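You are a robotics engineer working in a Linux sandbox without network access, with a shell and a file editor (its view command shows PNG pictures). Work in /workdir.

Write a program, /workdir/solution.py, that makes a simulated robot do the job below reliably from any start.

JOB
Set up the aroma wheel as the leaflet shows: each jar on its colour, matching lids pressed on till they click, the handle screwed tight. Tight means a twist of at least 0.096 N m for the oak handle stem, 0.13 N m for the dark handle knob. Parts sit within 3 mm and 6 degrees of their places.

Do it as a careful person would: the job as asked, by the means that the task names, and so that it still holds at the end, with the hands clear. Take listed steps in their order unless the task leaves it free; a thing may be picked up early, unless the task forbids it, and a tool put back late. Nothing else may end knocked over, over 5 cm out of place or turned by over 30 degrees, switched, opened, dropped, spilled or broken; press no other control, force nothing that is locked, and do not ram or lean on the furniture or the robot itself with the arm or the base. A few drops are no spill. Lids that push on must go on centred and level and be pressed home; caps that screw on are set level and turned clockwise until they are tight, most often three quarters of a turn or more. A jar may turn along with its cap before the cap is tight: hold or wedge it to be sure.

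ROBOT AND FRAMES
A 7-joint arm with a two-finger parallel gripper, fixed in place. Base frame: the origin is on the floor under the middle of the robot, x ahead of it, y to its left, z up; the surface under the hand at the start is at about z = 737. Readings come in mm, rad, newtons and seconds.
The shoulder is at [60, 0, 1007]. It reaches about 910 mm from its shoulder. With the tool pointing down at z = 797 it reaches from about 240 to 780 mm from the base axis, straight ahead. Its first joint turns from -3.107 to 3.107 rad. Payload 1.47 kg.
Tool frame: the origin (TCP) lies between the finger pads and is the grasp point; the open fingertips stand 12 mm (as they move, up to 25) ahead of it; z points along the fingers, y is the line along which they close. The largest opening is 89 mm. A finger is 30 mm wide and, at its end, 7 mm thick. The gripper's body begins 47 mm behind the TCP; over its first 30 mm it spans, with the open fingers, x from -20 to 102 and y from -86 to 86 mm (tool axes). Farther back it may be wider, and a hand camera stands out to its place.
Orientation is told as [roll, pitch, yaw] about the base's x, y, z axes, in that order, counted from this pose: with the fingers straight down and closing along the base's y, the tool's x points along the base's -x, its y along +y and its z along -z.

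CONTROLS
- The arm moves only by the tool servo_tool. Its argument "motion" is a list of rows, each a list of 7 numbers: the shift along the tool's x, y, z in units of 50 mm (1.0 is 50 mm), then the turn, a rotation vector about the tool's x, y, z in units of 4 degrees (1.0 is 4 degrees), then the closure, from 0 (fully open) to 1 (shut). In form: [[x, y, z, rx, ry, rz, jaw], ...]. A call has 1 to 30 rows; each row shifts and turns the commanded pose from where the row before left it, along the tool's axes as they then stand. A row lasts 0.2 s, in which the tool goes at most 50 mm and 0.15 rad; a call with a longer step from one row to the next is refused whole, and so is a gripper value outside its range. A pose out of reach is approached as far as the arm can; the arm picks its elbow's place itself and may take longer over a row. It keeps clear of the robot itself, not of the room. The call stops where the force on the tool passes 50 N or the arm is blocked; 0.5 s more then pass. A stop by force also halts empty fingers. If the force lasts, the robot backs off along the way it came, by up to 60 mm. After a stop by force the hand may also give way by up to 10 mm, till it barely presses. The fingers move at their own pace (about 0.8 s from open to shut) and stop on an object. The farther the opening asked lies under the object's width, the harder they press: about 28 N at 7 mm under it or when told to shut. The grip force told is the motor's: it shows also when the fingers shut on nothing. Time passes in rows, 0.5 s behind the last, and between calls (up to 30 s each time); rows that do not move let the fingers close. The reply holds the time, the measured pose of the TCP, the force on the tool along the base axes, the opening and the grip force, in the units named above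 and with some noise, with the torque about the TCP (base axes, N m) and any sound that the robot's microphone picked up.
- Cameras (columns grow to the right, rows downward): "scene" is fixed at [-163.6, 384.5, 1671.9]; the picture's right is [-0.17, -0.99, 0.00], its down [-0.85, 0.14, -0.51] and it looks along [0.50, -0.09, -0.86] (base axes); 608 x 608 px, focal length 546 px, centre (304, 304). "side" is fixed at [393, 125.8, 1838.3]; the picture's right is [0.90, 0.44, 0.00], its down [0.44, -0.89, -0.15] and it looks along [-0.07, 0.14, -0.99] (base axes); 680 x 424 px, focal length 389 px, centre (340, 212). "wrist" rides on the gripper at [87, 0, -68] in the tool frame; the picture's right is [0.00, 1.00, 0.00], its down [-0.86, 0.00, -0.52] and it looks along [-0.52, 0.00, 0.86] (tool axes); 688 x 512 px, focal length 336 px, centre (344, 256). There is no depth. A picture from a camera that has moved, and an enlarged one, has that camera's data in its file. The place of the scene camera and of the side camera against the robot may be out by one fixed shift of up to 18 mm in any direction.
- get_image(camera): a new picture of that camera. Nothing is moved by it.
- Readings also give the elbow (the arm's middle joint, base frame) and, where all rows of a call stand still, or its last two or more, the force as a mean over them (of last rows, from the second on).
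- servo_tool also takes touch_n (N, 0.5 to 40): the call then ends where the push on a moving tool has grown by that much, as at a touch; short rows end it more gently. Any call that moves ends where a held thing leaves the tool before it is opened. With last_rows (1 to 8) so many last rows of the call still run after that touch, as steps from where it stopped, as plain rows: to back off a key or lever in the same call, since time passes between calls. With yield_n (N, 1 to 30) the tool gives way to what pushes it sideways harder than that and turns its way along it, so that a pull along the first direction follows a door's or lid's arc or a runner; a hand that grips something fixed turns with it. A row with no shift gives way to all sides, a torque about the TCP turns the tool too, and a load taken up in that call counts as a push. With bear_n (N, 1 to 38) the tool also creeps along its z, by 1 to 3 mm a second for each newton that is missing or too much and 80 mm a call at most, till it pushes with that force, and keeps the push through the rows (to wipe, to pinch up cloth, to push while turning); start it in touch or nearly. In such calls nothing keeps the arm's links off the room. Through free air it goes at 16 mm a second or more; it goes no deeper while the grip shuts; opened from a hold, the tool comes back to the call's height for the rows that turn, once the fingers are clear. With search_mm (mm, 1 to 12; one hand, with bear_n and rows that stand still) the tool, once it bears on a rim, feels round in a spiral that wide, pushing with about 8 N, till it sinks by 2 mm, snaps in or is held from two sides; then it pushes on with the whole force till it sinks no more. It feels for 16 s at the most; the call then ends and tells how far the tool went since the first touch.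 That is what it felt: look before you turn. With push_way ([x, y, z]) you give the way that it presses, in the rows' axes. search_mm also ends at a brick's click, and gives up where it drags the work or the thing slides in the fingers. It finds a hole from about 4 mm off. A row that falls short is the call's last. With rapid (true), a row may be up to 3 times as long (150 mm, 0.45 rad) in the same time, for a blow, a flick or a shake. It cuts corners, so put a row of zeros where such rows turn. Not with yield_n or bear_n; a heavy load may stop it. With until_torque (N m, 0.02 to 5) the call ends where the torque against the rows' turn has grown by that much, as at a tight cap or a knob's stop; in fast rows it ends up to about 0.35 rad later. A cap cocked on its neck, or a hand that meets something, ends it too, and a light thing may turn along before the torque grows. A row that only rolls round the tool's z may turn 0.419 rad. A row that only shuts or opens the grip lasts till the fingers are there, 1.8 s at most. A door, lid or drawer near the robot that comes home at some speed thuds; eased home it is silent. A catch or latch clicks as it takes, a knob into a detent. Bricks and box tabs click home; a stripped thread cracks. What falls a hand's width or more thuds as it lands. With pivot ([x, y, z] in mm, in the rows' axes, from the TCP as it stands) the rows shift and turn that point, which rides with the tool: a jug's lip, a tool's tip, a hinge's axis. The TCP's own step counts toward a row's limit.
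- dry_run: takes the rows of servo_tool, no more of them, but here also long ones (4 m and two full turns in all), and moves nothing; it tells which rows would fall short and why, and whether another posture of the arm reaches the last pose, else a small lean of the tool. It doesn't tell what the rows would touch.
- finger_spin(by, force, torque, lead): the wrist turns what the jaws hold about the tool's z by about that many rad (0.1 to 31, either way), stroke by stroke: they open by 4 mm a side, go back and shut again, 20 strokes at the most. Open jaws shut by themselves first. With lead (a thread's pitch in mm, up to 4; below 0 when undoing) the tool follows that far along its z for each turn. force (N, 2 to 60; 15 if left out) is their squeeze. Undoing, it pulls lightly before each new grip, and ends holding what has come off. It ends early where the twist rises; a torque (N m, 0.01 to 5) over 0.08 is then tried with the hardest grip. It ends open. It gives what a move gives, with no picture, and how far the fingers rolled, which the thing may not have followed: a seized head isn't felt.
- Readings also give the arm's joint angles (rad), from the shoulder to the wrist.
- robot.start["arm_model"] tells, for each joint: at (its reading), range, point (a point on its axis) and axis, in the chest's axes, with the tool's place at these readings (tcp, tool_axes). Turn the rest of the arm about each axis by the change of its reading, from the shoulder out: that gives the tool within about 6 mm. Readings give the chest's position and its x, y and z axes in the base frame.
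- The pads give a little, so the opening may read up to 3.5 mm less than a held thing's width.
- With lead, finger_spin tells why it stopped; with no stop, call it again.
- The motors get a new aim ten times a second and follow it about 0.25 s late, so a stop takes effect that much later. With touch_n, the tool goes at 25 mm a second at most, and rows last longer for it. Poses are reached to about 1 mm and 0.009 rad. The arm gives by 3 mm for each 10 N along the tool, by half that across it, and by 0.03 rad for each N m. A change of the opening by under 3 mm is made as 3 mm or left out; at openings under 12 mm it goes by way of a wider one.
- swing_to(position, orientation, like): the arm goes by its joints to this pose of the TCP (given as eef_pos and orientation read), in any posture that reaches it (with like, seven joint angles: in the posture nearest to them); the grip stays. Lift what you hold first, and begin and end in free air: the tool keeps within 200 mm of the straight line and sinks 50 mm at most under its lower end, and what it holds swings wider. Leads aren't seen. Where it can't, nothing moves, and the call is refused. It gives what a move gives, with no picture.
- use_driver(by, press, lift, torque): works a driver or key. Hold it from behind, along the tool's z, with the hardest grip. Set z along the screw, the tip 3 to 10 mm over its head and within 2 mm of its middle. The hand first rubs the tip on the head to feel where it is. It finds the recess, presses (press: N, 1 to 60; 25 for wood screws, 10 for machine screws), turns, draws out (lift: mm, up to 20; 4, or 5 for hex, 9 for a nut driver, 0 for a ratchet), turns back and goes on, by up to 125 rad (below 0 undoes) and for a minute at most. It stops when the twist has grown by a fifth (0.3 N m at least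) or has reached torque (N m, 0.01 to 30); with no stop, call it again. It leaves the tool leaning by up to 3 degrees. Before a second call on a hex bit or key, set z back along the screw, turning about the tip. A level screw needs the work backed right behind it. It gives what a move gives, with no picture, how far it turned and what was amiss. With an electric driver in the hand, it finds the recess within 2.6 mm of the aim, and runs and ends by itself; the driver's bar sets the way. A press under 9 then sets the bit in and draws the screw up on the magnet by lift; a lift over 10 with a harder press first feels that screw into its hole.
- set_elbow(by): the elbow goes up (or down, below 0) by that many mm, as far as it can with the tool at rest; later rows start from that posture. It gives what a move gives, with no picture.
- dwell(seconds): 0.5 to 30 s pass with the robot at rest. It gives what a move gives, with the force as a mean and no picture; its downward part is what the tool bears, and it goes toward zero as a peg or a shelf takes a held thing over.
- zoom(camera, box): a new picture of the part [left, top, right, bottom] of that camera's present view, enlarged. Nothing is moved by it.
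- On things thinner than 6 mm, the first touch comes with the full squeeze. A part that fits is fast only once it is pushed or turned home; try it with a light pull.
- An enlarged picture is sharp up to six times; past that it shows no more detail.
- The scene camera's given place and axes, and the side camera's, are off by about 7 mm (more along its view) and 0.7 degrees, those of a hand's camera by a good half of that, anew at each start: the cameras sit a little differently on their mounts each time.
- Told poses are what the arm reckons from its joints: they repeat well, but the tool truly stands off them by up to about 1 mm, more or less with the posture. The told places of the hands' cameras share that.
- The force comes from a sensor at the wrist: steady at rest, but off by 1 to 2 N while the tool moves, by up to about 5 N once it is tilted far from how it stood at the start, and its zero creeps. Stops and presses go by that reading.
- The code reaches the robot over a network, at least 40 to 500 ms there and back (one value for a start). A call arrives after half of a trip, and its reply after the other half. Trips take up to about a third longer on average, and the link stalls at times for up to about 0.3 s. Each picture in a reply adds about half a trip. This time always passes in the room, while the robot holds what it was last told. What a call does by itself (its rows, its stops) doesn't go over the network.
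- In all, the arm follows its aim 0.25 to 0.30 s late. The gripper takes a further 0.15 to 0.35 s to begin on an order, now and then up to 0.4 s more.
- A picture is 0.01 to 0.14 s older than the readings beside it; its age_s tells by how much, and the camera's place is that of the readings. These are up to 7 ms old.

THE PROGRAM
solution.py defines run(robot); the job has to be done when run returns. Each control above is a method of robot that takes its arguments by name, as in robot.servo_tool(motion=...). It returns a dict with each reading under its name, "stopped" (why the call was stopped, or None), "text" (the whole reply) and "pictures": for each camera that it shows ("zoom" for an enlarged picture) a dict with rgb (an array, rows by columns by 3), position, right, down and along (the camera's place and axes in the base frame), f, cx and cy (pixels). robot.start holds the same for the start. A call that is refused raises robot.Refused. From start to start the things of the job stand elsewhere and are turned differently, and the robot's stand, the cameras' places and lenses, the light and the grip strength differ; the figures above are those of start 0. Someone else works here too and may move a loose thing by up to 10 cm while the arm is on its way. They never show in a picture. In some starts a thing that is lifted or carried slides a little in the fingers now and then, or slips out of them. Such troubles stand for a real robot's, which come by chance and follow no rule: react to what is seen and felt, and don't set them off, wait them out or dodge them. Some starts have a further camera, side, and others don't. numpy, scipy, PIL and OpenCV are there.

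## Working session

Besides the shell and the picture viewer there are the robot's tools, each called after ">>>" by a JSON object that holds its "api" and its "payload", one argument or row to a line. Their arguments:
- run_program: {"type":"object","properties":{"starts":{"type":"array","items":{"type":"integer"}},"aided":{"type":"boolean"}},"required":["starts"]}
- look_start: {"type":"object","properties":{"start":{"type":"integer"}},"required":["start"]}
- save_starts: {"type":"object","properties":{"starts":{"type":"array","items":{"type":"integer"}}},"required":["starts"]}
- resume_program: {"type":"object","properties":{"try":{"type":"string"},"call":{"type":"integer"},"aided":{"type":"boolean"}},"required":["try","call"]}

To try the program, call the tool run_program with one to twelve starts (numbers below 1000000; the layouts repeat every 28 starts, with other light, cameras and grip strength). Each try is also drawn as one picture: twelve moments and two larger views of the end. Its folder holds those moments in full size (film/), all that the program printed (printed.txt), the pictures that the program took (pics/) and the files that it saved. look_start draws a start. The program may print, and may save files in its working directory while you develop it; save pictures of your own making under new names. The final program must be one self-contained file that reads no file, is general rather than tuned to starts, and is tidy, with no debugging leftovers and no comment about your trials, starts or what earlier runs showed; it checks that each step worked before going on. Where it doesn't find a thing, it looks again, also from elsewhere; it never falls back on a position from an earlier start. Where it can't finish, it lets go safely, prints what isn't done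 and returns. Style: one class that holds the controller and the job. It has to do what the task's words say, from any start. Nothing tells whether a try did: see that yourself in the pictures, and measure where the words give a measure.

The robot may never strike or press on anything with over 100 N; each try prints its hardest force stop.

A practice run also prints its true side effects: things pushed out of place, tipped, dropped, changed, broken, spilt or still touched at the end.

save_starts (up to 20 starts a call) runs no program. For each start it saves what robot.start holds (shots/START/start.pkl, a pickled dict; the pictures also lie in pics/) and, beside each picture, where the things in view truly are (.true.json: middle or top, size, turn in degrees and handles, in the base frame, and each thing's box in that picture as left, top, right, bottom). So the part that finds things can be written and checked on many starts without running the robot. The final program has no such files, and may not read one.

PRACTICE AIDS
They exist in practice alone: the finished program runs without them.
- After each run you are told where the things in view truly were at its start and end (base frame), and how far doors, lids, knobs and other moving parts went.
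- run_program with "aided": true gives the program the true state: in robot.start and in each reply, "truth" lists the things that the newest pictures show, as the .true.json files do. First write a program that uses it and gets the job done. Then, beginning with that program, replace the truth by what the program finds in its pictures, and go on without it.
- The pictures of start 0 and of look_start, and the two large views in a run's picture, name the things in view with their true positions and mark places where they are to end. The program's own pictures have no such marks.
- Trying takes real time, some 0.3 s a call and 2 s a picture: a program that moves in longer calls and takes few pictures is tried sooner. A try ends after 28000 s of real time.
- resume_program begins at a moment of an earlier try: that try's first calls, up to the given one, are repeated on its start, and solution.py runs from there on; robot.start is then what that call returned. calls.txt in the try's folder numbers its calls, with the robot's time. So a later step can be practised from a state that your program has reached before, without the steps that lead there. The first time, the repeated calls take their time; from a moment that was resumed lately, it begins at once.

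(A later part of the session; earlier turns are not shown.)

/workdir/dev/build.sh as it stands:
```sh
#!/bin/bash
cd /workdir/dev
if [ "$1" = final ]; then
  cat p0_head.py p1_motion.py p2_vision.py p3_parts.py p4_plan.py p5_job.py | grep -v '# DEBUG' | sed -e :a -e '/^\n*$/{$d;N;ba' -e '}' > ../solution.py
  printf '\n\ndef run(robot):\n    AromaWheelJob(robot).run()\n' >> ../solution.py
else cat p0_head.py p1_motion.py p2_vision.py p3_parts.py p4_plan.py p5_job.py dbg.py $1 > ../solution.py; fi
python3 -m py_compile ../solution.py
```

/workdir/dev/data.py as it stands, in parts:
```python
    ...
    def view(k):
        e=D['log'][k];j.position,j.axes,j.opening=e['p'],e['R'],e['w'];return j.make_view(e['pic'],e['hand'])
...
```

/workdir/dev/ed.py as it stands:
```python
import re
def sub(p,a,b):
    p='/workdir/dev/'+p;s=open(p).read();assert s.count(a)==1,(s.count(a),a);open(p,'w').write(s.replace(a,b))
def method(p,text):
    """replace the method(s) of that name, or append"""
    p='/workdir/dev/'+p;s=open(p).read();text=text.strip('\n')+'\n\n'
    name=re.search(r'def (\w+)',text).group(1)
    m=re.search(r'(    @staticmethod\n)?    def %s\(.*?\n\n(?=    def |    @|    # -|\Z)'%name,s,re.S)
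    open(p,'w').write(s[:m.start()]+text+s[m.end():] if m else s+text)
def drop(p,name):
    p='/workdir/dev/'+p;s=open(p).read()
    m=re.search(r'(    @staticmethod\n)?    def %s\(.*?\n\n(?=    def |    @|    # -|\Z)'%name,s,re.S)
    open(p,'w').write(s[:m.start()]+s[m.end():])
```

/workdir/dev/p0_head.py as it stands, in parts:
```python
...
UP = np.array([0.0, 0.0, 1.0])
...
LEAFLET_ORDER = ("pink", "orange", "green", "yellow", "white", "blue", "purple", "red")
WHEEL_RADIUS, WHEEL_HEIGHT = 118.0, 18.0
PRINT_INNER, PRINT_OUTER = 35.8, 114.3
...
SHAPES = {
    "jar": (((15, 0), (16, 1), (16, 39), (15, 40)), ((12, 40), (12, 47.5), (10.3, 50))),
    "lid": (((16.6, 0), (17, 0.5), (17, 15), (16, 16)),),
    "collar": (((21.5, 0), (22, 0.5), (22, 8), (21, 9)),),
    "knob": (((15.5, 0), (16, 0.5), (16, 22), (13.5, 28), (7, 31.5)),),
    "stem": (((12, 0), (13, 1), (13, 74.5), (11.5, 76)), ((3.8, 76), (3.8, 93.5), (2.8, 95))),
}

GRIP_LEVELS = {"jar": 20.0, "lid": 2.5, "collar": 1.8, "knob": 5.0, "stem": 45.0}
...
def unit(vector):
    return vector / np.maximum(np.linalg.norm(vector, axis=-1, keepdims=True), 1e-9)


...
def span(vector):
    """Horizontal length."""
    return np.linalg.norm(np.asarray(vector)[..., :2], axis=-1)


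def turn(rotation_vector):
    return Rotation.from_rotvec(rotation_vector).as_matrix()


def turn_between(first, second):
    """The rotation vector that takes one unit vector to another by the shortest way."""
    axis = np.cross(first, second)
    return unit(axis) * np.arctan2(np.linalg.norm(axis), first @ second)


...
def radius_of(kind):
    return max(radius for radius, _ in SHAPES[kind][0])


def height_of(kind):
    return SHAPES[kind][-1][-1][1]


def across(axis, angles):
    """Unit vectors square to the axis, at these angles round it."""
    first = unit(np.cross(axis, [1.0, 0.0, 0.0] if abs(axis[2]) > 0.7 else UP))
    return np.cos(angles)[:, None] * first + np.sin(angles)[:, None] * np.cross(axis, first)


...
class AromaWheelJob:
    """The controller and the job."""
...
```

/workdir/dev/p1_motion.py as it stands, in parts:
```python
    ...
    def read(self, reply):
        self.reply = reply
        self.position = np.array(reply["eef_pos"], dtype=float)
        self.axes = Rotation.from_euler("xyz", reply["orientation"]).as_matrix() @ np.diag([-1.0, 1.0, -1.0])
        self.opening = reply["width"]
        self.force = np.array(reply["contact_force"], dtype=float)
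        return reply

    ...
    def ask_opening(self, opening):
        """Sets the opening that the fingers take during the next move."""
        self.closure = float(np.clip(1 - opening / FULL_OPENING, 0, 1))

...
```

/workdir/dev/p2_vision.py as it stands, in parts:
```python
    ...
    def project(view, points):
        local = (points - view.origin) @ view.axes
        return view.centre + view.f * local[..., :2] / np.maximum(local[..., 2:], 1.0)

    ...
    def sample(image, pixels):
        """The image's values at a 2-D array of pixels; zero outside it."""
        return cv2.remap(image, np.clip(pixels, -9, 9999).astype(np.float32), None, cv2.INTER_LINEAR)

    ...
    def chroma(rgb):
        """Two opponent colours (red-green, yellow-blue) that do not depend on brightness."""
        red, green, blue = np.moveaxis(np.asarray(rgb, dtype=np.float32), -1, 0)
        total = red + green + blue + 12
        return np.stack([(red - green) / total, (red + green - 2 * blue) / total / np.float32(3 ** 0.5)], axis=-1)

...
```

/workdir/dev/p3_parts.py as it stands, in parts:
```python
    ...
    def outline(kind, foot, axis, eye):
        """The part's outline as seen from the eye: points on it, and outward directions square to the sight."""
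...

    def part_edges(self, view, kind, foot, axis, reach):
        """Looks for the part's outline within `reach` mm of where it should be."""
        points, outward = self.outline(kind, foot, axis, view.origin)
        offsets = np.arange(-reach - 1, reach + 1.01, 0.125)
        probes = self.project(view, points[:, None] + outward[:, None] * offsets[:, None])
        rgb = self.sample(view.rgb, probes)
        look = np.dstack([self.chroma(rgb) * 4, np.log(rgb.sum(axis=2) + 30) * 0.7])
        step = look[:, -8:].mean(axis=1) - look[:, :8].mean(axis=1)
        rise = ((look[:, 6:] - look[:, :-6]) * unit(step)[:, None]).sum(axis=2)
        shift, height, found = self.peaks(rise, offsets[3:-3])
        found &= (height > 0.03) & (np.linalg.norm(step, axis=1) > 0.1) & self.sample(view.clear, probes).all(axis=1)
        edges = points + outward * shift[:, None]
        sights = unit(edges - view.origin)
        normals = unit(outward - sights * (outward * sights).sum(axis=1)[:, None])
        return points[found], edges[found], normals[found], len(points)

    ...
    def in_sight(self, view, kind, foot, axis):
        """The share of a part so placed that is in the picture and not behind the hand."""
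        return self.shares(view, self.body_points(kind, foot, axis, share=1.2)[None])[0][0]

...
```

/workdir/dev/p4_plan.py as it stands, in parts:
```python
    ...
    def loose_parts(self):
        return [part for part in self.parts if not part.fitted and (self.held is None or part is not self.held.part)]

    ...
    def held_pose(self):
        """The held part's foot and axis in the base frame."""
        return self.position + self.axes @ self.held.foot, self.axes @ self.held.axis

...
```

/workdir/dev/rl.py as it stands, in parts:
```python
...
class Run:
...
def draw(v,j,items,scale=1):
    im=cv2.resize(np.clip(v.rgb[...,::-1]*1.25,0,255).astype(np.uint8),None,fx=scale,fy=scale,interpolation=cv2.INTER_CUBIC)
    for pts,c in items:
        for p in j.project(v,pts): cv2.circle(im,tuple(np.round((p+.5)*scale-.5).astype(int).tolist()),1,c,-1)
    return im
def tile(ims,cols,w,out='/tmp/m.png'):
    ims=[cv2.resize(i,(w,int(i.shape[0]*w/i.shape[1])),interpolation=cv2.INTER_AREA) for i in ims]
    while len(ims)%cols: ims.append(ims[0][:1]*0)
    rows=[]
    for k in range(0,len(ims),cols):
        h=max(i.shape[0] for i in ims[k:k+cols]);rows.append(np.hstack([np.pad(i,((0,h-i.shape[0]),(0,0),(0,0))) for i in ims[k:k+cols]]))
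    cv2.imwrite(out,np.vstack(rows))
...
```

View /tmp/m.png

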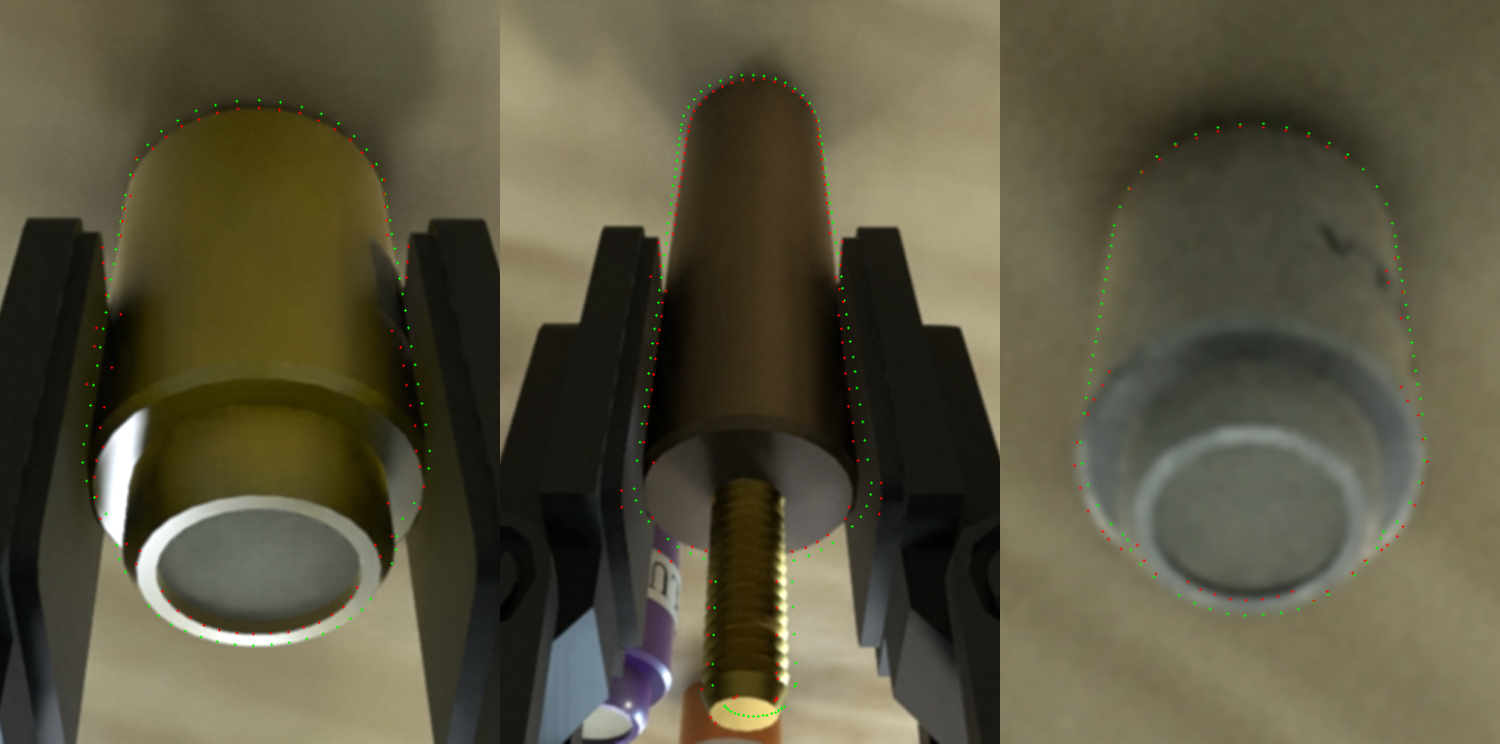

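```bash
cd /workdir; cat > dev/slides.py <<'E'
import sys;sys.path.insert(0,'/workdir/dev')
from rl import *
AR=dict(zip(LEAFLET_ORDER,'rose peach apple lemon vanilla violet plum cherry'.split()))
def tname(p): return {'jar':AR.get(p.colour,'')+' aroma jar','lid':p.colour+' jar lid','collar':'brass collar','knob':'dark handle knob','stem':'oak handle stem'}[p.kind]
if __name__=='__main__':
  for d in sorted(glob.glob('/workdir/runs/'+sys.argv[1]+'*')):
    R=Run(d);E=[]
    for n,e in R.e.items():
        s=e['state'];h=s['held']
        if h and e['truth'] and 'wrist' in e['file']:
            for t in e['truth']:
                if t['name']==tname(h.part):
                    x=s['axes'].T@(np.array(t['centre'])-s['position'])-h.foot-h.axis*height_of(h.part.kind)/2;E.append(x)
                    if np.linalg.norm(x)>3 or t['tilt']>1: print(d[-11:],n,h.part.name,x,t['tilt'])
    print(d[-11:],len(E),np.median(E,0) if E else '')
E
python3 dev/slides.py 009
cat > dev/x1.py <<'E'

def run(robot):
    np.set_printoptions(suppress=True, precision=1, linewidth=200)
    j = AromaWheelJob(robot); j.ask_opening(24); p0, a0 = j.position.copy(), j.axes.copy()
    def go(tag, rows, **k):
        o = j.read(robot.servo_tool(motion=[list(np.array(r) / 50) + [0, 0, 0, j.closure] for r in rows], **k))
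        skip = ('clock', 'eef_pos', 'orientation', 'contact_force', 'torque', 'width', 'finger_force', 'joint', 'elbow', 'chest', 'mean')
        print(tag, o['clock'], j.position - p0, Rotation.from_matrix(j.axes @ a0.T).as_rotvec() * 1000, j.force, o['width'], ' | '.join(l[:150] for l in o['text'].split('\n') if not l.startswith(skip)))
        return o
    for i in range(7):
        o = go('A', [(0, 0, 1.5)] * 2)
        if 'heard' in o['text']: print({k: v for k, v in o.items() if k not in ('text', 'truth')})
    go('up', [(0, 0, -7)] * 3)
    go('B', [(0, 0, 0)] * 10, bear_n=36); go('up', [(0, 0, -4)] * 2); go('still', [(0, 0, 0)] * 2)
    go('C', [(0, 0, 0)] * 10, bear_n=36, yield_n=3); go('D', [(0, 0, 0)] * 8, bear_n=2)
    j.ask_opening(43); go('open', [(0, 0, 0)]); go('up', [(0, 0, -10)] * 3); j.ask_opening(12); go('shut', [(0, 0, 0)])
    go('touch', [(0, 0, 1.5)] * 20, touch_n=3); go('E', [(0, 0, 0)] * 10, bear_n=36); go('F', [(0, 0, 0)] * 8, bear_n=2); go('up', [(0, 0, -10)])
    go('touch', [(0, 0, 1.5)] * 20, touch_n=3); go('G', [(0, 0, 1.5)] * 25, touch_n=38); go('up', [(0, 0, -10)] * 4)
E
dev/build.sh x1.py
```

```text
009_start17 65 brass collar [0.98 0.79 1.19] 3
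009_start17 1 [0.98 0.79 1.19]
009_start19 12 [-0.71 -0.06  0.85]
/009_start2 123 orange jar [-0.78 -0.04 17.6 ] 0
/009_start2 160 yellow jar [-1.71  1.05  3.01] 0
/009_start2 209 purple jar [-0.84 -0.84  3.8 ] 0
/009_start2 226 red jar [-0.81 -0.33  1.81] 3
/009_start2 30 [-0.72 -0.02  1.41]
/009_start9 5 [-0.36  0.25  0.61]
```

>>> {"api": "resume_program", "payload": {
  "try": "009_start2",
  "call": 262,
  "aided": true
}}

```text
start 2: the program ran to its end; ended at 727 s after 23 calls; force stops 1, the hardest at 50 N; side effects: aroma peach is still touched; aroma peach lid is still touched; picture: runs/010_start2/film.png
truly, at the start (base frame, mm): aroma wheel middle [431.0, 341.0, 757.0], turned 52.0 degrees; lemon aroma jar middle [226.0, 552.0, 764.0], turned 54.0 degrees; apple aroma jar middle [70.0, 461.0, 764.0], turned -62.0 degrees; peach aroma jar middle [239.0, 389.0, 764.0], turned 162.0 degrees; rose aroma jar middle [182.0, 462.0, 764.0], turned 172.0 degrees; cherry aroma jar middle [324.0, 180.0, 764.0], turned -168.0 degrees; plum aroma jar middle [256.0, 490.0, 764.0], turned 99.0 degrees; violet aroma jar middle [209.0, 310.0, 764.0], turned -160.0 degrees; vanilla aroma jar middle [453.0, 544.0, 764.0], turned -3.0 degrees; brass collar middle [724.0, 99.0, 743.0], turned -54.0 degrees; yellow jar lid middle [449.0, 112.0, 747.0], turned 14.0 degrees; green jar lid middle [509.0, 90.0, 747.0], turned -55.0 degrees; orange jar lid middle [642.0, 398.0, 747.0], turned -74.0 degrees; pink jar lid middle [585.0, 223.0, 747.0], turned -170.0 degrees; red jar lid middle [609.0, -63.0, 747.0], turned 20.0 degrees; purple jar lid middle [594.0, 71.0, 747.0], turned 55.0 degrees
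truly, at the end (base frame, mm): aroma wheel middle [431.0, 340.0, 757.0], turned 52.0 degrees; lemon aroma jar middle [500.0, 321.0, 783.0], turned -35.0 degrees; apple aroma jar middle [494.0, 376.0, 783.0], turned -121.0 degrees; peach aroma jar middle [452.0, 410.0, 823.0], turned 173.0 degrees; rose aroma jar middle [396.0, 403.0, 783.0], turned -144.0 degrees; cherry aroma jar middle [362.0, 360.0, 783.0], turned -36.0 degrees; plum aroma jar middle [368.0, 306.0, 783.0], turned -130.0 degrees; violet aroma jar middle [412.0, 271.0, 783.0], turned 34.0 degrees; vanilla aroma jar middle [466.0, 278.0, 783.0], turned -118.0 degrees; brass collar middle [431.0, 341.0, 842.0], turned -24.0 degrees; yellow jar lid middle [449.0, 112.0, 747.0], turned 14.0 degrees; green jar lid middle [509.0, 90.0, 747.0], turned -55.0 degrees; orange jar lid middle [452.0, 410.0, 848.0], turned -2.0 degrees; pink jar lid middle [396.0, 403.0, 808.0], turned -74.0 degrees; red jar lid middle [609.0, -63.0, 747.0], turned 20.0 degrees; purple jar lid middle [594.0, 71.0, 747.0], turned 55.0 degrees
, 0.26, -0.02], 'width': 33.5, 'finger_force': 21.4, 'joint angles': [0.525, 0.511, 0.326, 1.808, -0.218, 0.843, -0.342], 'elbow': [213.0, 108.0, 1237.9], "joints allow a turn about the tool's z of": [4.189, -3.142], 'chest position': [-0.4, -0.4, 1006.9], 'chest axes': [[1.0, 0.0, 0.0004], [0.0, 1.0, 0.0004], [-0.0004, -0.0004, 1.0]], 'heard': 'snap', 'pictures': {}}
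up 696.5 [-0.2  0.7 -1. ] [ 6.2 -3.8  2. ] [ 1.7  2.  -3. ] 33.5 
B 699.4 [  1.7   4.7 -27.8] [ 9.  -8.7  4. ] [-1.7  0.2 20.7] 32.9 
up 700.5 [  1.4   4.  -27.6] [ 8.7 -9.7  6. ] [2.2 3.5 7.9] 32.9 
still 701.7 [  1.4   4.  -27.6] [ 8.7 -9.7  6. ] [2.1 3.4 8.1] 32.9 
C 703.9 [  1.4   5.2 -38.7] [ 7.  -0.9  0. ] [-0.3 -0.7 -0.2] 32.5 stops so far: 1, the hardest at 50 N | stopped in row 8: the force on the tool passed its limit at 50 N (the readings are from after the stop); the commanded pose is now the measured one
D 706.2 [  2.4   5.4 -38.8] [7.6 1.  0. ] [-1.  -1.7  2.6] 32.5 stops so far: 1, the hardest at 50 N
open 707.9 [  2.3   5.4 -38.9] [ 7.  -0.9  0. ] [ 0.4 -0.5 -1.7] 43.7 stops so far: 1, the hardest at 50 N
up 709.2 [  2.3   5.1 -10.5] [ 8.9 -1.5 -2. ] [ 0.4 -0.6 -1.7] 43.7 stops so far: 1, the hardest at 50 N
shut 710.7 [  2.    5.2 -10.4] [ 8.9 -1.5  0. ] [ 0.3 -0.4 -1.4] 33.2 stops so far: 1, the hardest at 50 N
touch 712.0 [  2.    5.2 -10.4] [ 8.9 -1.5 -2. ] [ 0.3 -0.3 -1.4] 33.2 stops so far: 1, the hardest at 50 N | stopped in row 3: the force on the tool changed by as much as was asked; the commanded pose now lies on the row's line, as far along as the tool got
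E 714.7 [  3.7  10.4 -30.3] [14.3 -8.2  2. ] [-4.5 -3.  22.5] 32.9 stops so far: 1, the hardest at 50 N
F 717.0 [  3.    9.3 -30.5] [16.8 -6.8  4. ] [2.2 3.6 2.2] 32.9 stops so far: 1, the hardest at 50 N
up 718.0 [  1.7   8.  -24.2] [15.9 -2.4  4. ] [ 1.8  4.8 -1.8] 32.9 stops so far: 1, the hardest at 50 N
touch 719.5 [  2.4   7.9 -26.5] [ 9.6 -2.7  4. ] [ 1.8  2.1 -1.7] 32.9 stops so far: 1, the hardest at 50 N | stopped in row 5: the force on the tool changed by as much as was asked; the commanded pose now lies on the row's line, as far along as the tool got
G 725.3 [  4.2  11.4 -38.6] [14.3 -0.9 -2. ] [-1.6 -2.2  2.3] 31.9 stops so far: 1, the hardest at 50 N | stopped in row 25: the force on the tool changed by as much as was asked; the commanded pose now lies on the row's line, as far along as the tool got
up 726.8 [ 4.3 11.4  0.9] [16.2 -1.5 -2. ] [ 0.4 -0.6 -2.3] 31.9 stops so far: 1, the hardest at 50 N
```

```bash
cd /workdir; head -9 runs/010_start2/printed.txt | cut -c1-400; awk '/^118 /,/^123 /' runs/009_start2/trace.txt | cut -c1-200;  python3 dev/rl.py 009_start2 4 380 119 123 222 226
```

```text
A 688.6 [ 0.3  0.5 -0.2] [0. 0. 2.] [-0.5 -1.9  3.7] 33.5 
A 689.7 [ 0.3  0.5 -0.3] [ 2.3 -2.7  2. ] [-0.8 -2.   7.7] 33.5 
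A 690.8 [ 0.5  0.7 -0.4] [ 2.3 -2.7  2. ] [-2.2 -3.4 12.5] 33.5 
A 691.9 [ 1.1  1.6 -0.4] [ 5.4 -6.7  2. ] [-2.3 -4.1 16.6] 33.5 
A 693.0 [ 1.4  2.1 -1.8] [ 7.3 -7.2  2. ] [-4.1 -4.7 19.4] 33.5 
A 694.1 [ 1.2  2.5 -3. ] [ 8.7 -9.7  2. ] [-3.7 -4.7 20.9] 33.5 
A 695.2 [ 1.2  3.  -5.5] [ 9.2 -7.8  2. ] [-4.3 -4.5 21.9] 33.5 heard: snap
{'stopped': None, 'clock': 695.2, 'eef_pos': [451.9, 413.1, 825.3], 'orientation': [0.01, 0.011, -1.843], 'contact_force': [-4.3, -4.5, 21.9], 'torque': [0.03, 0.26, -0.02], 'width': 33.5, 'finger_force': 21.4, 'joint angles': [0.525, 0.511, 0.326, 1.808, -0.218, 0.843, -0.342], 'elbow': [213.0, 108.0, 1237.9], "joints allow a turn about the tool's z of": [4.189, -3.142], 'chest position': [-0.4, 
up 696.5 [-0.2  0.7 -1. ] [ 6.2 -3.8  2. ] [ 1.7  2.  -3. ] 33.5 
118 take_upright>pick>grip  motio=1 464.7 [239.8,390.9,784.3] [0.1,-0.5,-1.4] [0.08,0.02,0.0] 31.6 23.1 [0.5,-0.2,0.6,0.2] 
119 take_upright>pick>shoot get_image  
120 pick>track_held>magnify zoom  
  # held orange jar [-0.65  0.   43.89] [ 0.  0. -1.] seen [-0.45  0.28 37.98] [ 0.26  0.   -0.96] 0.5
121 take_upright>pick>move  motio=4 466.7 [239.7,389.9,830.5] [0.1,-0.4,-1.7] [0.05,0.03,0.0] 31.6 23.6 [0.6,-0.1,0.7,0.1] 
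122 fit>bring>travel  motio=10 470.2 [451.5,410.1,840.5] [0.4,-0.5,-1.7] [0.07,0.07,0.0] 31.6 23.4 [0.4,-0.3,0.9,-0.3] 
123 fit>bring>shoot get_image  
```

View /tmp/m.png

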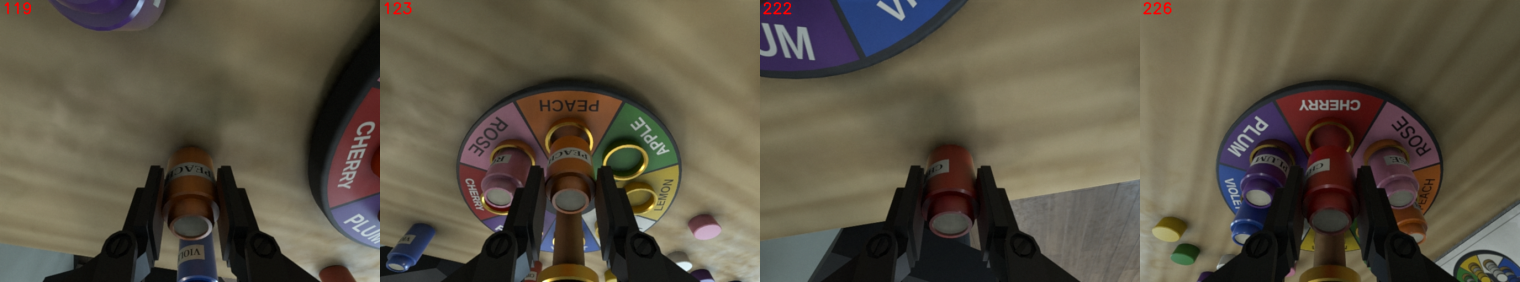

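```bash
cd /workdir/dev && python3 - <<'E'
from ed import *
sub('p0_head.py','WHEEL_RADIUS, WHEEL_HEIGHT = 118.0, 18.0','WHEEL_RADIUS, WHEEL_HEIGHT = 118.0, 19.0')
sub('p0_head.py','"stem": (((12, 0), (13, 1), (13, 74.5), (11.5, 76)), ((3.8, 76), (3.8, 93.5), (2.8, 95))),\n}\n','''"stem": (((11.7, 0), (12.5, 0.8), (12.5, 75), (11.5, 76)), ((3.8, 76), (3.8, 94.5), (2.8, 96))),
}
TOP_RINGS = {"jar": (10.3, 8.6), "lid": (16.0,), "collar": (21.0, 5.7), "knob": (), "stem": ()}
''')
drop('p3_parts.py','part_edges')
method('p3_parts.py','''
    def edge_points(self, kind, foot, axis, eye):
        """The outline and the rings on the part's top, where that shows."""
        points, normals = ([array] for array in self.outline(kind, foot, axis, eye))
        top, spokes = foot + axis * height_of(kind), across(axis, np.arange(24) * np.pi / 12)
        for radius in TOP_RINGS[kind] if axis @ unit(eye - top) > 0.2 else ():
            points.append(top + spokes * radius)
            normals.append(unit(np.cross(np.cross(spokes, axis), points[-1] - eye)))
        return np.vstack(points), np.vstack(normals)

    def fit_part(self, view, kind, foot, axis, shifts, turns=(), pivot=None, reach=4.0):
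        """Lays the part's edges on the picture's, free along `shifts` and about `turns`: foot, axis, agreement."""
        shifts, turns = np.reshape(shifts, (-1, 3)), np.reshape(turns, (-1, 3))
        pivot = foot + axis * height_of(kind) / 2 if pivot is None else pivot
        pitch, half = 0.1, 120
        blur = int(max(4, np.linalg.norm(view.origin - foot) / view.f / pitch))
        for limit in (reach, 1.0):
            points, normals = self.edge_points(kind, foot, axis, view.origin)
            offsets = np.arange(-half - blur, half + blur + 1) * pitch
            probes = self.project(view, points[:, None] + normals[:, None] * offsets[:, None])
            rgb, clear = self.sample(view.rgb, probes), self.sample(view.clear, probes)
            look = np.dstack([self.chroma(rgb) * 4, np.log(rgb.sum(axis=2) + 30) * 0.7])
            slope = np.linalg.norm(look[:, 2 * blur:] - look[:, :-2 * blur], axis=2)
            slope *= clear[:, 2 * blur:] * clear[:, :-2 * blur]
            sharp = slope ** 2 / (maximum_filter1d(slope, 5 * blur, axis=1) ** 2 + 0.05 ** 2)
            effect = np.hstack([normals @ shifts.T, np.cross(points - pivot, normals) @ turns.T / 30])
            ticks = np.linspace(-limit, limit, 17)
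            changes = np.stack(np.meshgrid(*[ticks] * effect.shape[1]), axis=-1).reshape(-1, effect.shape[1])
            index = np.clip(np.round(changes @ effect.T / pitch).astype(int), -half, half) + half
            scores = sharp[np.arange(len(points)), index].mean(axis=1)
            change = changes[scores.argmax()]
            shift, spin = change[:len(shifts)] @ shifts, turn(change[len(shifts):] @ turns / 30)
            foot, axis, pivot = pivot + shift + spin @ (foot - pivot), spin @ axis, pivot + shift
        return foot, axis, scores.max()
''')
E
./build.sh; cd ..; cat > /tmp/e.py <<'E'
import sys;sys.path.insert(0,'/workdir/dev')
from slides import *
for d in sorted(glob.glob('/workdir/runs/009*')):
    R=Run(d);E={};Z={};print(d[-8:]);ref=None
    for n,e in R.e.items():
        s=e['state'];h=s['held']
        if not s['leaflet']: continue
        j,v=R.at(n)
        if h is None:
            for p in j.loose_parts():
                t=[t for t in e['truth'] if t['name']==tname(p)]
                if t and p.foot is not None and j.in_sight(v,p.kind,p.foot,p.axis)==1:
                    f,a,q=j.fit_part(v,p.kind,p.foot-UP+[1.5,-1,0],UP,np.eye(3)[:2]);q0=j.fit_part(v,p.kind,p.foot-UP+[9,-9,0],UP,np.eye(3)[:2])[2]
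                    E.setdefault((p.kind,span(p.foot-j.position)<25),[]).append(np.r_[(j.axes.T@((f-t[0]['centre'])*[1,1,0]))[:2],q,q0])
        elif 'zoom' in e['file']:
            v.clear[:]=1;f,a=j.held_pose();k=h.part.kind;fresh=f[2]<j.table+16
            if fresh:
                f=f-UP;r=j.fit_part(v,k,f,a,np.eye(3)[:2]);ref=(j.axes.T@(r[0]-j.position),j.axes.T@r[1]);print('  ',n,h.part.name,(j.axes.T@(r[0]-f))[:2],'%.2f'%r[2],end='')
                r=j.fit_part(v,k,r[0],a,np.eye(3));print(' z%.1f %.2f'%((r[0]-f)[2],r[2]),end='')
            else:
                f,a=j.position+j.axes@ref[0],j.axes@ref[1]
                r=max((j.fit_part(v,k,f-a*dz,a,a,j.axes[:,1],j.position+j.axes[:,2]*15) for dz in range(0,25,6)),key=lambda r:r[2])
                print(' ->',j.axes.T@(r[0]-f),'%.1f %.2f'%(np.degrees(turn_between(a,r[1])@j.axes[:,1]),r[2]))
    print()
    for k,x in E.items(): x=np.array(x);print(k,len(x),x.mean(0),x.std(0),np.abs(x[:,:2]).max().round(1),x[:,2].min().round(2),x[:,3].max().round(2))
E
python3 /tmp/e.py
```

```text
_start17
   33 oak stem [-0.32 -0.65] 0.50 z-4.5 0.73 -> [-2.54 -0.    5.15] -5.0 0.50
   48 oak stem [-0.87 -0.16] 0.70 z-3.6 0.77 -> [0.71 0.   0.02] 0.7 0.70
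   66 brass collar [0.43 0.21] 0.58 z0.9 0.60
('lid', np.False_) 4 [-0.43 -0.3   0.76  0.26] [0.26 0.26 0.07 0.06] 0.7 0.65 0.32
('jar', np.False_) 2 [1.6  0.92 0.61 0.4 ] [2.25 1.48 0.11 0.02] 3.9 0.5 0.42
('collar', np.True_) 1 [-0.65 -0.53  0.65  0.21] [0. 0. 0. 0.] 0.7 0.65 0.21
_start19
   33 oak stem [0.01 0.12] 0.50 z-2.9 0.68 -> [ 0.77 -0.    1.76] -1.0 0.59
   48 oak stem [-0.67  0.37] 0.58 z-4.1 0.66 -> [-3.67 -0.    6.38] -3.3 0.39
   66 brass collar [-0.89  0.16] 0.82 z0.0 0.83 -> [ 0.05 -0.    0.38] 0.2 0.79
   83 dark knob [ 0.91 -0.05] 0.53 z-2.5 0.67 -> [-2.27 -0.   -0.14] -8.4 0.55
   103 pink jar [-0.53 -0.01] 0.74 z-0.6 0.75 -> [-0.12 -0.    0.37] -0.2 0.79
   119 orange jar [-0.39 -0.03] 0.68 z-0.1 0.70 -> [-0.43  0.   -0.42] -1.0 0.69
   133 orange jar [-1.42  0.15] 0.73 z-0.8 0.75 -> [-1.67  0.    2.17] -2.6 0.46
   149 green jar [0. 0.] 0.72 z-0.5 0.74 -> [-0.51  0.   -0.11] -1.0 0.60
   165 yellow jar [-1.98 -0.07] 0.71 z-0.4 0.76 -> [-2.81 -0.    2.56] -4.5 0.46

('jar', np.False_) 28 [-0.35  0.54  0.68  0.35] [0.59 0.6  0.07 0.06] 1.6 0.47 0.47
('collar', np.True_) 1 [-0.56  0.2   0.72  0.24] [0. 0. 0. 0.] 0.6 0.72 0.24
('lid', np.False_) 6 [0.07 0.01 0.73 0.23] [0.95 0.78 0.05 0.05] 1.6 0.65 0.29
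('jar', np.True_) 11 [-0.47  0.19  0.66  0.25] [0.44 0.24 0.04 0.03] 1.0 0.57 0.32
9_start2
   34 oak stem [ 1.18 -0.22] 0.50 z-2.4 0.73 -> [ 1.67  0.   -1.29] 1.9 0.47
   49 oak stem [-0.79  0.37] 0.49 z-3.2 0.52 -> [0. 0. 0.] 0.0 0.54
   67 brass collar [-0.37 -0.06] 0.69 z-0.9 0.82 -> [0.2  0.   0.14] 1.0 0.68
   83 dark knob [0.76 0.45] 0.53 z-2.0 0.74 -> [-0.61 -0.   -0.47] -2.4 0.49
   103 pink jar [-0.52  0.01] 0.70 z-0.6 0.74 -> [-0.62 -0.   -0.29] -1.2 0.74
   120 orange jar [-1.68 -0.06] 0.70 z-0.4 0.71 -> [-0.43 -0.   16.98] -0.5 0.67
   138 green jar [-1.    0.02] 0.73 z-0.4 0.74 -> [-0.26  0.    0.49] -0.5 0.47
   157 yellow jar [-1.44  0.43] 0.56 z-0.6 0.63 -> [-1.   -0.    0.43] -1.9 0.57
   173 white jar [-0.3   0.22] 0.60 z-1.0 0.75 -> [-0.75 -0.   -0.5 ] -1.4 0.66
   189 blue jar [-0.84  0.26] 0.72 z-0.2 0.74 -> [-0.63 -0.   -0.78] -1.2 0.61
   206 purple jar [-1.14  0.19] 0.65 z-0.5 0.70 -> [-0.26  0.    2.11] -0.5 0.59
   223 red jar [-0.14  0.21] 0.70 z0.1 0.71 -> [-2.   -0.    0.29] -3.8 0.66
   239 pink lid [-0.39 -0.03] 0.77 z-0.6 0.79 -> [ 0.06 -0.   -0.25] 0.2 0.52
   256 orange lid [-0.75  0.  ] 0.72 z-1.1 0.77 -> [-0.05 -0.    1.37] -0.2 0.51
   273 green lid [-0.64 -0.  ] 0.73 z-0.8 0.81 -> [0.41 0.   0.01] 1.9 0.59
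   290 yellow lid [-0.55  0.1 ] 0.80 z-0.5 0.82 -> [-0.06  0.   -0.5 ] -0.2 0.74
   307 white lid [-0.21 -0.19] 0.73 z-0.6 0.76 -> [ 0.15 -0.   -0.63] 0.7 0.71
   324 blue lid [-0.5  -0.01] 0.71 z-0.9 0.82 -> [ 0.32 -0.   -0.59] 1.4 0.68
   343 purple lid [-0.42  0.32] 0.71 z-1.0 0.82 -> [ 0.26 -0.   -1.63] 1.2 0.62
   362 red lid [-0.51 -0.07] 0.73 z-0.8 0.79 -> [ 0.22 -0.   -1.36] 1.0 0.62

('jar', np.False_) 18 [-1.18 -0.11  0.64  0.33] [0.84 1.11 0.08 0.08] 2.7 0.55 0.48
('collar', np.True_) 1 [-0.46 -0.56  0.71  0.21] [0. 0. 0. 0.] 0.6 0.71 0.21
('lid', np.False_) 18 [ 0.82 -0.36  0.71  0.24] [0.9  0.83 0.07 0.05] 3.6 0.56 0.33
('jar', np.True_) 8 [ 0.19 -0.02  0.65  0.21] [0.65 0.36 0.04 0.05] 1.4 0.57 0.32
('lid', np.True_) 6 [-0.09 -0.1   0.75  0.21] [0.52 0.28 0.08 0.03] 0.9 0.63 0.25
9_start9
   33 oak stem [-0.1  -0.01] 0.57 z-3.1 0.75 -> [ 2.35 -0.   -3.03] 4.1 0.49
   47 oak stem [-0.11 -0.36] 0.66 z-1.8 0.75 -> [ 0.24 -0.   -0.25] 0.2 0.64
   65 brass collar [-0.28  0.04] 0.80 z-0.2 0.81 -> [ 0.05 -0.   -0.12] 0.2 0.77
   83 dark knob [0.15 0.22] 0.61 z-1.4 0.75 -> [-8.65  0.    9.52] -5.7 0.58
   97 dark knob [0.64 0.04] 0.54 z-2.1 0.71 -> [ 0.2   0.   -2.38] 0.7 0.50
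   116 pink jar [-0.39 -0.33] 0.70 z-0.4 0.72 -> [-0.63 -0.    0.1 ] -1.2 0.69
   133 orange jar [-1.51 -0.53] 0.68 z-0.1 0.68
('jar', np.False_) 11 [-0.96  0.02  0.67  0.37] [0.79 1.46 0.07 0.08] 2.5 0.57 0.56
('lid', np.False_) 12 [-0.68  0.65  0.73  0.27] [0.79 0.5  0.07 0.08] 2.0 0.55 0.47
('collar', np.True_) 1 [-0.26  0.3   0.76  0.22] [0. 0. 0. 0.] 0.3 0.76 0.22
('jar', np.True_) 2 [-0.7  -0.28  0.65  0.23] [0.32 0.02 0.07 0.03] 1.0 0.58 0.27
```

```bash
cd /workdir; cat > /tmp/f.py <<'E'
import sys;sys.path.insert(0,'/workdir/dev')
from slides import *
D={'stem':[],'knob':[]}
for d in sorted(glob.glob('/workdir/runs/009*')):
    R=Run(d)
    for n,e in R.e.items():
        h=e['state']['held']
        if h and 'zoom' in e['file'] and h.part.kind in D:
            j,v=R.at(n);f,a=j.held_pose();v.clear[:]=1
            if f[2]<j.table+16: D[h.part.kind].append((j,v,np.r_[f[:2],j.table-1.4],unit(a*([1,1,0] if a[2]<.5 else UP))))
mk={'stem':lambda x:(((x[0]-x[1],0),(x[0],x[1]),(x[0],x[2]-x[3]),(x[0]-x[3],x[2])),((x[4],x[2]),(x[4],x[5]-1.5),(x[4]-1,x[5]))),
    'knob':lambda x:(((x[0]-x[1],0),(x[0],x[1]),(x[0],x[2]),(x[3],26),(x[4],29),(6,x[5])),)}
X={'stem':[12.5,.8,76,1,3.8,96],'knob':[16,.5,22,14.5,11.5,31.5]}
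for k in D:
    def ev(x):
        SHAPES[k]=mk[k](x)
        return np.mean([j.fit_part(v,k,f+UP*x[0]*(a[2]<.5),a,np.eye(3)[:2],[UP] if a[2]<.5 else [],reach=2)[2] for j,v,f,a in D[k]])
    x=np.array(X[k],float);b=ev(x);print(k,b)
    for st in (1,.5,.5,.25,.25):
        for i in range(len(x)):
            for sg in (1,-1):
                while True:
                    y=x.copy();y[i]+=sg*st
                    if y[i]<.2: break
                    c=ev(y)
                    if c>b: x,b=y,c
                    else: break
    print(x,b);SHAPES[k]=mk[k](x)
ims=[]
for k,i in (('stem',0),('stem',1),('knob',0),('knob',2)):
    j,v,f,a=D[k][i];r=j.fit_part(v,k,f+UP*radius_of(k)*(a[2]<.5),a,np.eye(3)[:2],[UP] if a[2]<.5 else [])
    im=draw(v,j,[(j.outline(k,r[0],r[1],v.origin)[0],(0,255,0))],1);w=im.shape[1];ims.append(im[:,w//4:3*w//4])
tile(ims,4,344)
E
python3 /tmp/f.py
```

```text
stem 0.61026454
[12.25  3.05 76.25  2.25  3.8  96.5 ] 0.73832834
knob 0.6600914
[16.    2.   21.   14.5  11.75 31.5 ] 0.7628441
```

View /tmp/m.png

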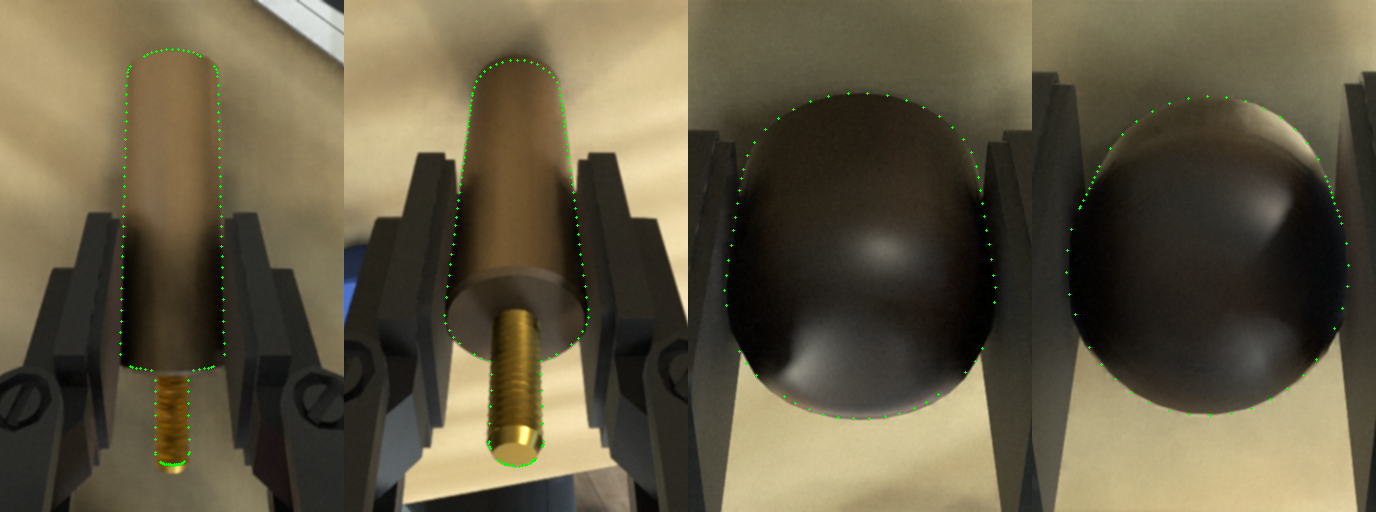

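```bash
cd /workdir; sed -i 's/^for k in D:/for k in []:/' /tmp/f.py; sed -i '/^ims=\[\]/,$d' /tmp/f.py; cat >> /tmp/f.py <<'E'
res=[]
for r in (12.25,12.5):
 for c in (1,2):
  for L in (76,77):
   for T in (97,98,99,100):
    x=[r,c,L,1.5,3.8,T];k='stem';SHAPES[k]=mk[k](x)
    q=[j.fit_part(v,k,f+UP*12.5*(a[2]<.5),a,np.eye(3)[:2],[UP] if a[2]<.5 else [],reach=3)[2] for j,v,f,a in D[k]];res.append((np.mean(q),np.mean(q[::2]),np.mean(q[1::2]),*x))
for r in sorted(res)[-6:]: print(np.array(r))
E
python3 /tmp/f.py
```

```text
[ 0.68  0.67  0.68 12.25  1.   76.    1.5   3.8  98.  ]
[ 0.69  0.72  0.65 12.25  2.   76.    1.5   3.8  98.  ]
[ 0.71  0.71  0.71 12.25  1.   77.    1.5   3.8  97.  ]
[ 0.72  0.71  0.73 12.25  2.   77.    1.5   3.8  97.  ]
[ 0.75  0.75  0.76 12.25  1.   76.    1.5   3.8  97.  ]
[ 0.76  0.75  0.77 12.25  2.   76.    1.5   3.8  97.  ]
```

```bash
cd /workdir; grep -n 'finger_spin' runs/009_start2/calls.txt; cat > dev/x1.py <<'E'

def run(robot):
    np.set_printoptions(suppress=True, precision=1, linewidth=200)
    j = AromaWheelJob(robot); p0, a0 = j.position.copy(), j.axes.copy()
    def show(tag, o):
        j.read(o)
        skip = ('clock', 'eef_pos', 'orientation', 'contact_force', 'torque', 'width', 'finger_force', 'joint', 'elbow', 'chest', 'mean')
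        print(tag, j.position - p0, round(Rotation.from_matrix(j.axes @ a0.T).as_rotvec(degrees=True)[2], 1), j.force, o['torque'][2], o['width'], o['finger_force'], ' | '.join(l[:110] for l in o['text'].split('\n') if not l.startswith(skip)))
    def go(tag, rows, **k): show(tag, robot.servo_tool(motion=[[0, 0, z / 50, 0, 0, r / 4, j.closure] for z, r in rows], **k))
    def yaw(): print('wheel', [t['yaw'] for t in robot.get_image(camera='wrist')['truth'] if t['name'] in ('aroma wheel', 'brass collar')])
    j.ask_opening(0); go('grip', [(0, 0)])
    for i in range(8): go('turn', [(0, 1.5)] * 2)
    yaw(); j.ask_opening(42); go('open', [(0, 0)])
    for t in (0.21, 0.3):
        show(t, robot.finger_spin(by=1.0, force=20, torque=t, lead=1.25)); yaw()
    j.ask_opening(0); go('grip', [(0, 0)]); go('press', [(2, 0)] * 4)
    for i in range(4): go('turn', [(0, 2)] * 4)
    yaw(); j.ask_opening(42); go('open', [(0, 0)]); go('up', [(-20, 0)] * 3)
E
dev/build.sh x1.py
```

```text
56:56 179.4 s finger_spin
57:57 216.5 s finger_spin
90:90 328.7 s finger_spin
91:91 392.7 s finger_spin
92:92 428.4 s finger_spin
```

>>> {"api": "resume_program", "payload": {
  "try": "009_start2",
  "call": 92,
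  "aided": true
}}

```text
start 2: the program ran to its end; ended at 480 s after 24 calls; force stops 0; side effects: none; picture: runs/011_start2/film.png
truly, at the start (base frame, mm): aroma wheel middle [431.0, 341.0, 757.0], turned 52.0 degrees; lemon aroma jar middle [226.0, 552.0, 764.0], turned 54.0 degrees; apple aroma jar middle [70.0, 461.0, 764.0], turned -62.0 degrees; peach aroma jar middle [239.0, 389.0, 764.0], turned 162.0 degrees; rose aroma jar middle [182.0, 462.0, 764.0], turned 172.0 degrees; cherry aroma jar middle [324.0, 180.0, 764.0], turned -168.0 degrees; plum aroma jar middle [256.0, 490.0, 764.0], turned 99.0 degrees; violet aroma jar middle [209.0, 310.0, 764.0], turned -160.0 degrees; vanilla aroma jar middle [453.0, 544.0, 764.0], turned -3.0 degrees; brass collar middle [724.0, 99.0, 743.0], turned -54.0 degrees; yellow jar lid middle [449.0, 112.0, 747.0], turned 14.0 degrees; green jar lid middle [509.0, 90.0, 747.0], turned -55.0 degrees; orange jar lid middle [642.0, 398.0, 747.0], turned -74.0 degrees; pink jar lid middle [585.0, 223.0, 747.0], turned -170.0 degrees; red jar lid middle [609.0, -63.0, 747.0], turned 20.0 degrees; purple jar lid middle [594.0, 71.0, 747.0], turned 55.0 degrees
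truly, at the end (base frame, mm): aroma wheel middle [431.0, 340.0, 757.0], turned 52.0 degrees; lemon aroma jar middle [226.0, 552.0, 764.0], turned 54.0 degrees; apple aroma jar middle [70.0, 461.0, 764.0], turned -62.0 degrees; peach aroma jar middle [239.0, 389.0, 764.0], turned 162.0 degrees; rose aroma jar middle [182.0, 462.0, 764.0], turned 172.0 degrees; cherry aroma jar middle [324.0, 180.0, 764.0], turned -168.0 degrees; plum aroma jar middle [256.0, 490.0, 764.0], turned 99.0 degrees; violet aroma jar middle [209.0, 310.0, 764.0], turned -160.0 degrees; vanilla aroma jar middle [453.0, 544.0, 764.0], turned -3.0 degrees; brass collar middle [431.0, 341.0, 842.0], turned -30.0 degrees; yellow jar lid middle [449.0, 112.0, 747.0], turned 14.0 degrees; green jar lid middle [509.0, 90.0, 747.0], turned -55.0 degrees; orange jar lid middle [642.0, 398.0, 747.0], turned -74.0 degrees; pink jar lid middle [585.0, 223.0, 747.0], turned -170.0 degrees; red jar lid middle [609.0, -63.0, 747.0], turned 20.0 degrees; purple jar lid middle [594.0, 71.0, 747.0], turned 55.0 degrees
grip [0.  0.  0.1] 0.0 [ 0.1 -0.3 -0.9] -0.01 31.6 25.9 
turn [-0.1  0.   0.1] -2.8 [ 0.3 -0.6 -1.1] 0.17 31.6 26.2 
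turn [-0.1  0.   0.1] -6.0 [ 0.5 -0.7 -1.1] 0.17 31.6 26.3 
turn [-0.1  0.   0.1] -8.5 [ 0.4 -1.  -1. ] 0.34 31.6 25.8 
turn [-0.2  0.   0. ] -11.4 [ 0.3 -0.9 -1.2] 0.35 31.6 25.6 
turn [-0.2  0.   0. ] -14.6 [ 0.1 -0.6 -1.1] 0.32 31.6 25.4 
turn [-0.1  0.   0. ] -17.4 [ 0.4 -0.5 -1. ] 0.35 31.9 25.6 
turn [0. 0. 0.] -20.5 [ 0.  -0.7 -1.1] 0.29 31.9 25.5 
turn [-0.1  0.   0. ] -23.6 [ 0.2 -0.8 -1.1] 0.25 31.9 25.9 
wheel [52.0, -30.0]
open [0. 0. 0.] -24.1 [ 0.1 -0.7 -1. ] 0.01 41.9 0.1 
0.21 [-0.2  0.  -0.1] -36.0 [-0.1 -0.5 -1.3] 0.0 48.4 0.0 fingers rolled: 0.017 | strokes: 2 | stopped: the twist at the wrist rose to the torque asked for
wheel [52.0, -29.0]
0.3 [-0.5  0.1  0. ] -39.6 [ 0.2 -0.6 -1.2] 0.0 47.7 0.1 fingers rolled: 0.017 | strokes: 2 | stopped: the twist at the wrist rose to the torque asked for
wheel [52.0, -30.0]
grip [-0.5  0.2  0. ] -39.6 [ 0.3 -0.4 -1. ] 0.0 31.3 26.0 
press [-0.4  0.3 -0.1] -39.6 [-5.3 -5.5 13.4] 0.03 31.3 25.4 
turn [ 0.1 -0.3 -1.9] -47.1 [-1.3 -4.2  9.6] 0.27 31.6 25.9 
turn [ 0.3 -0.3 -3.1] -55.0 [-1.1 -4.1  7.2] 0.2 31.9 25.6 
turn [-0.2 -0.1 -4. ] -63.2 [-0.5 -2.4  4.9] 0.2 31.3 25.3 
turn [-0.2 -0.1 -4.5] -70.9 [-1.1 -2.8  5.7] 0.39 31.6 25.9 
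wheel [52.0, -30.0]
open [-0.2 -0.1 -4.5] -70.9 [ 0.3 -0.4 -1.3] 0.0 42.5 0.0 
up [-0.7 -0.2 52. ] -71.5 [ 0.2 -0.5 -1.4] 0.0 42.5 0.1
```

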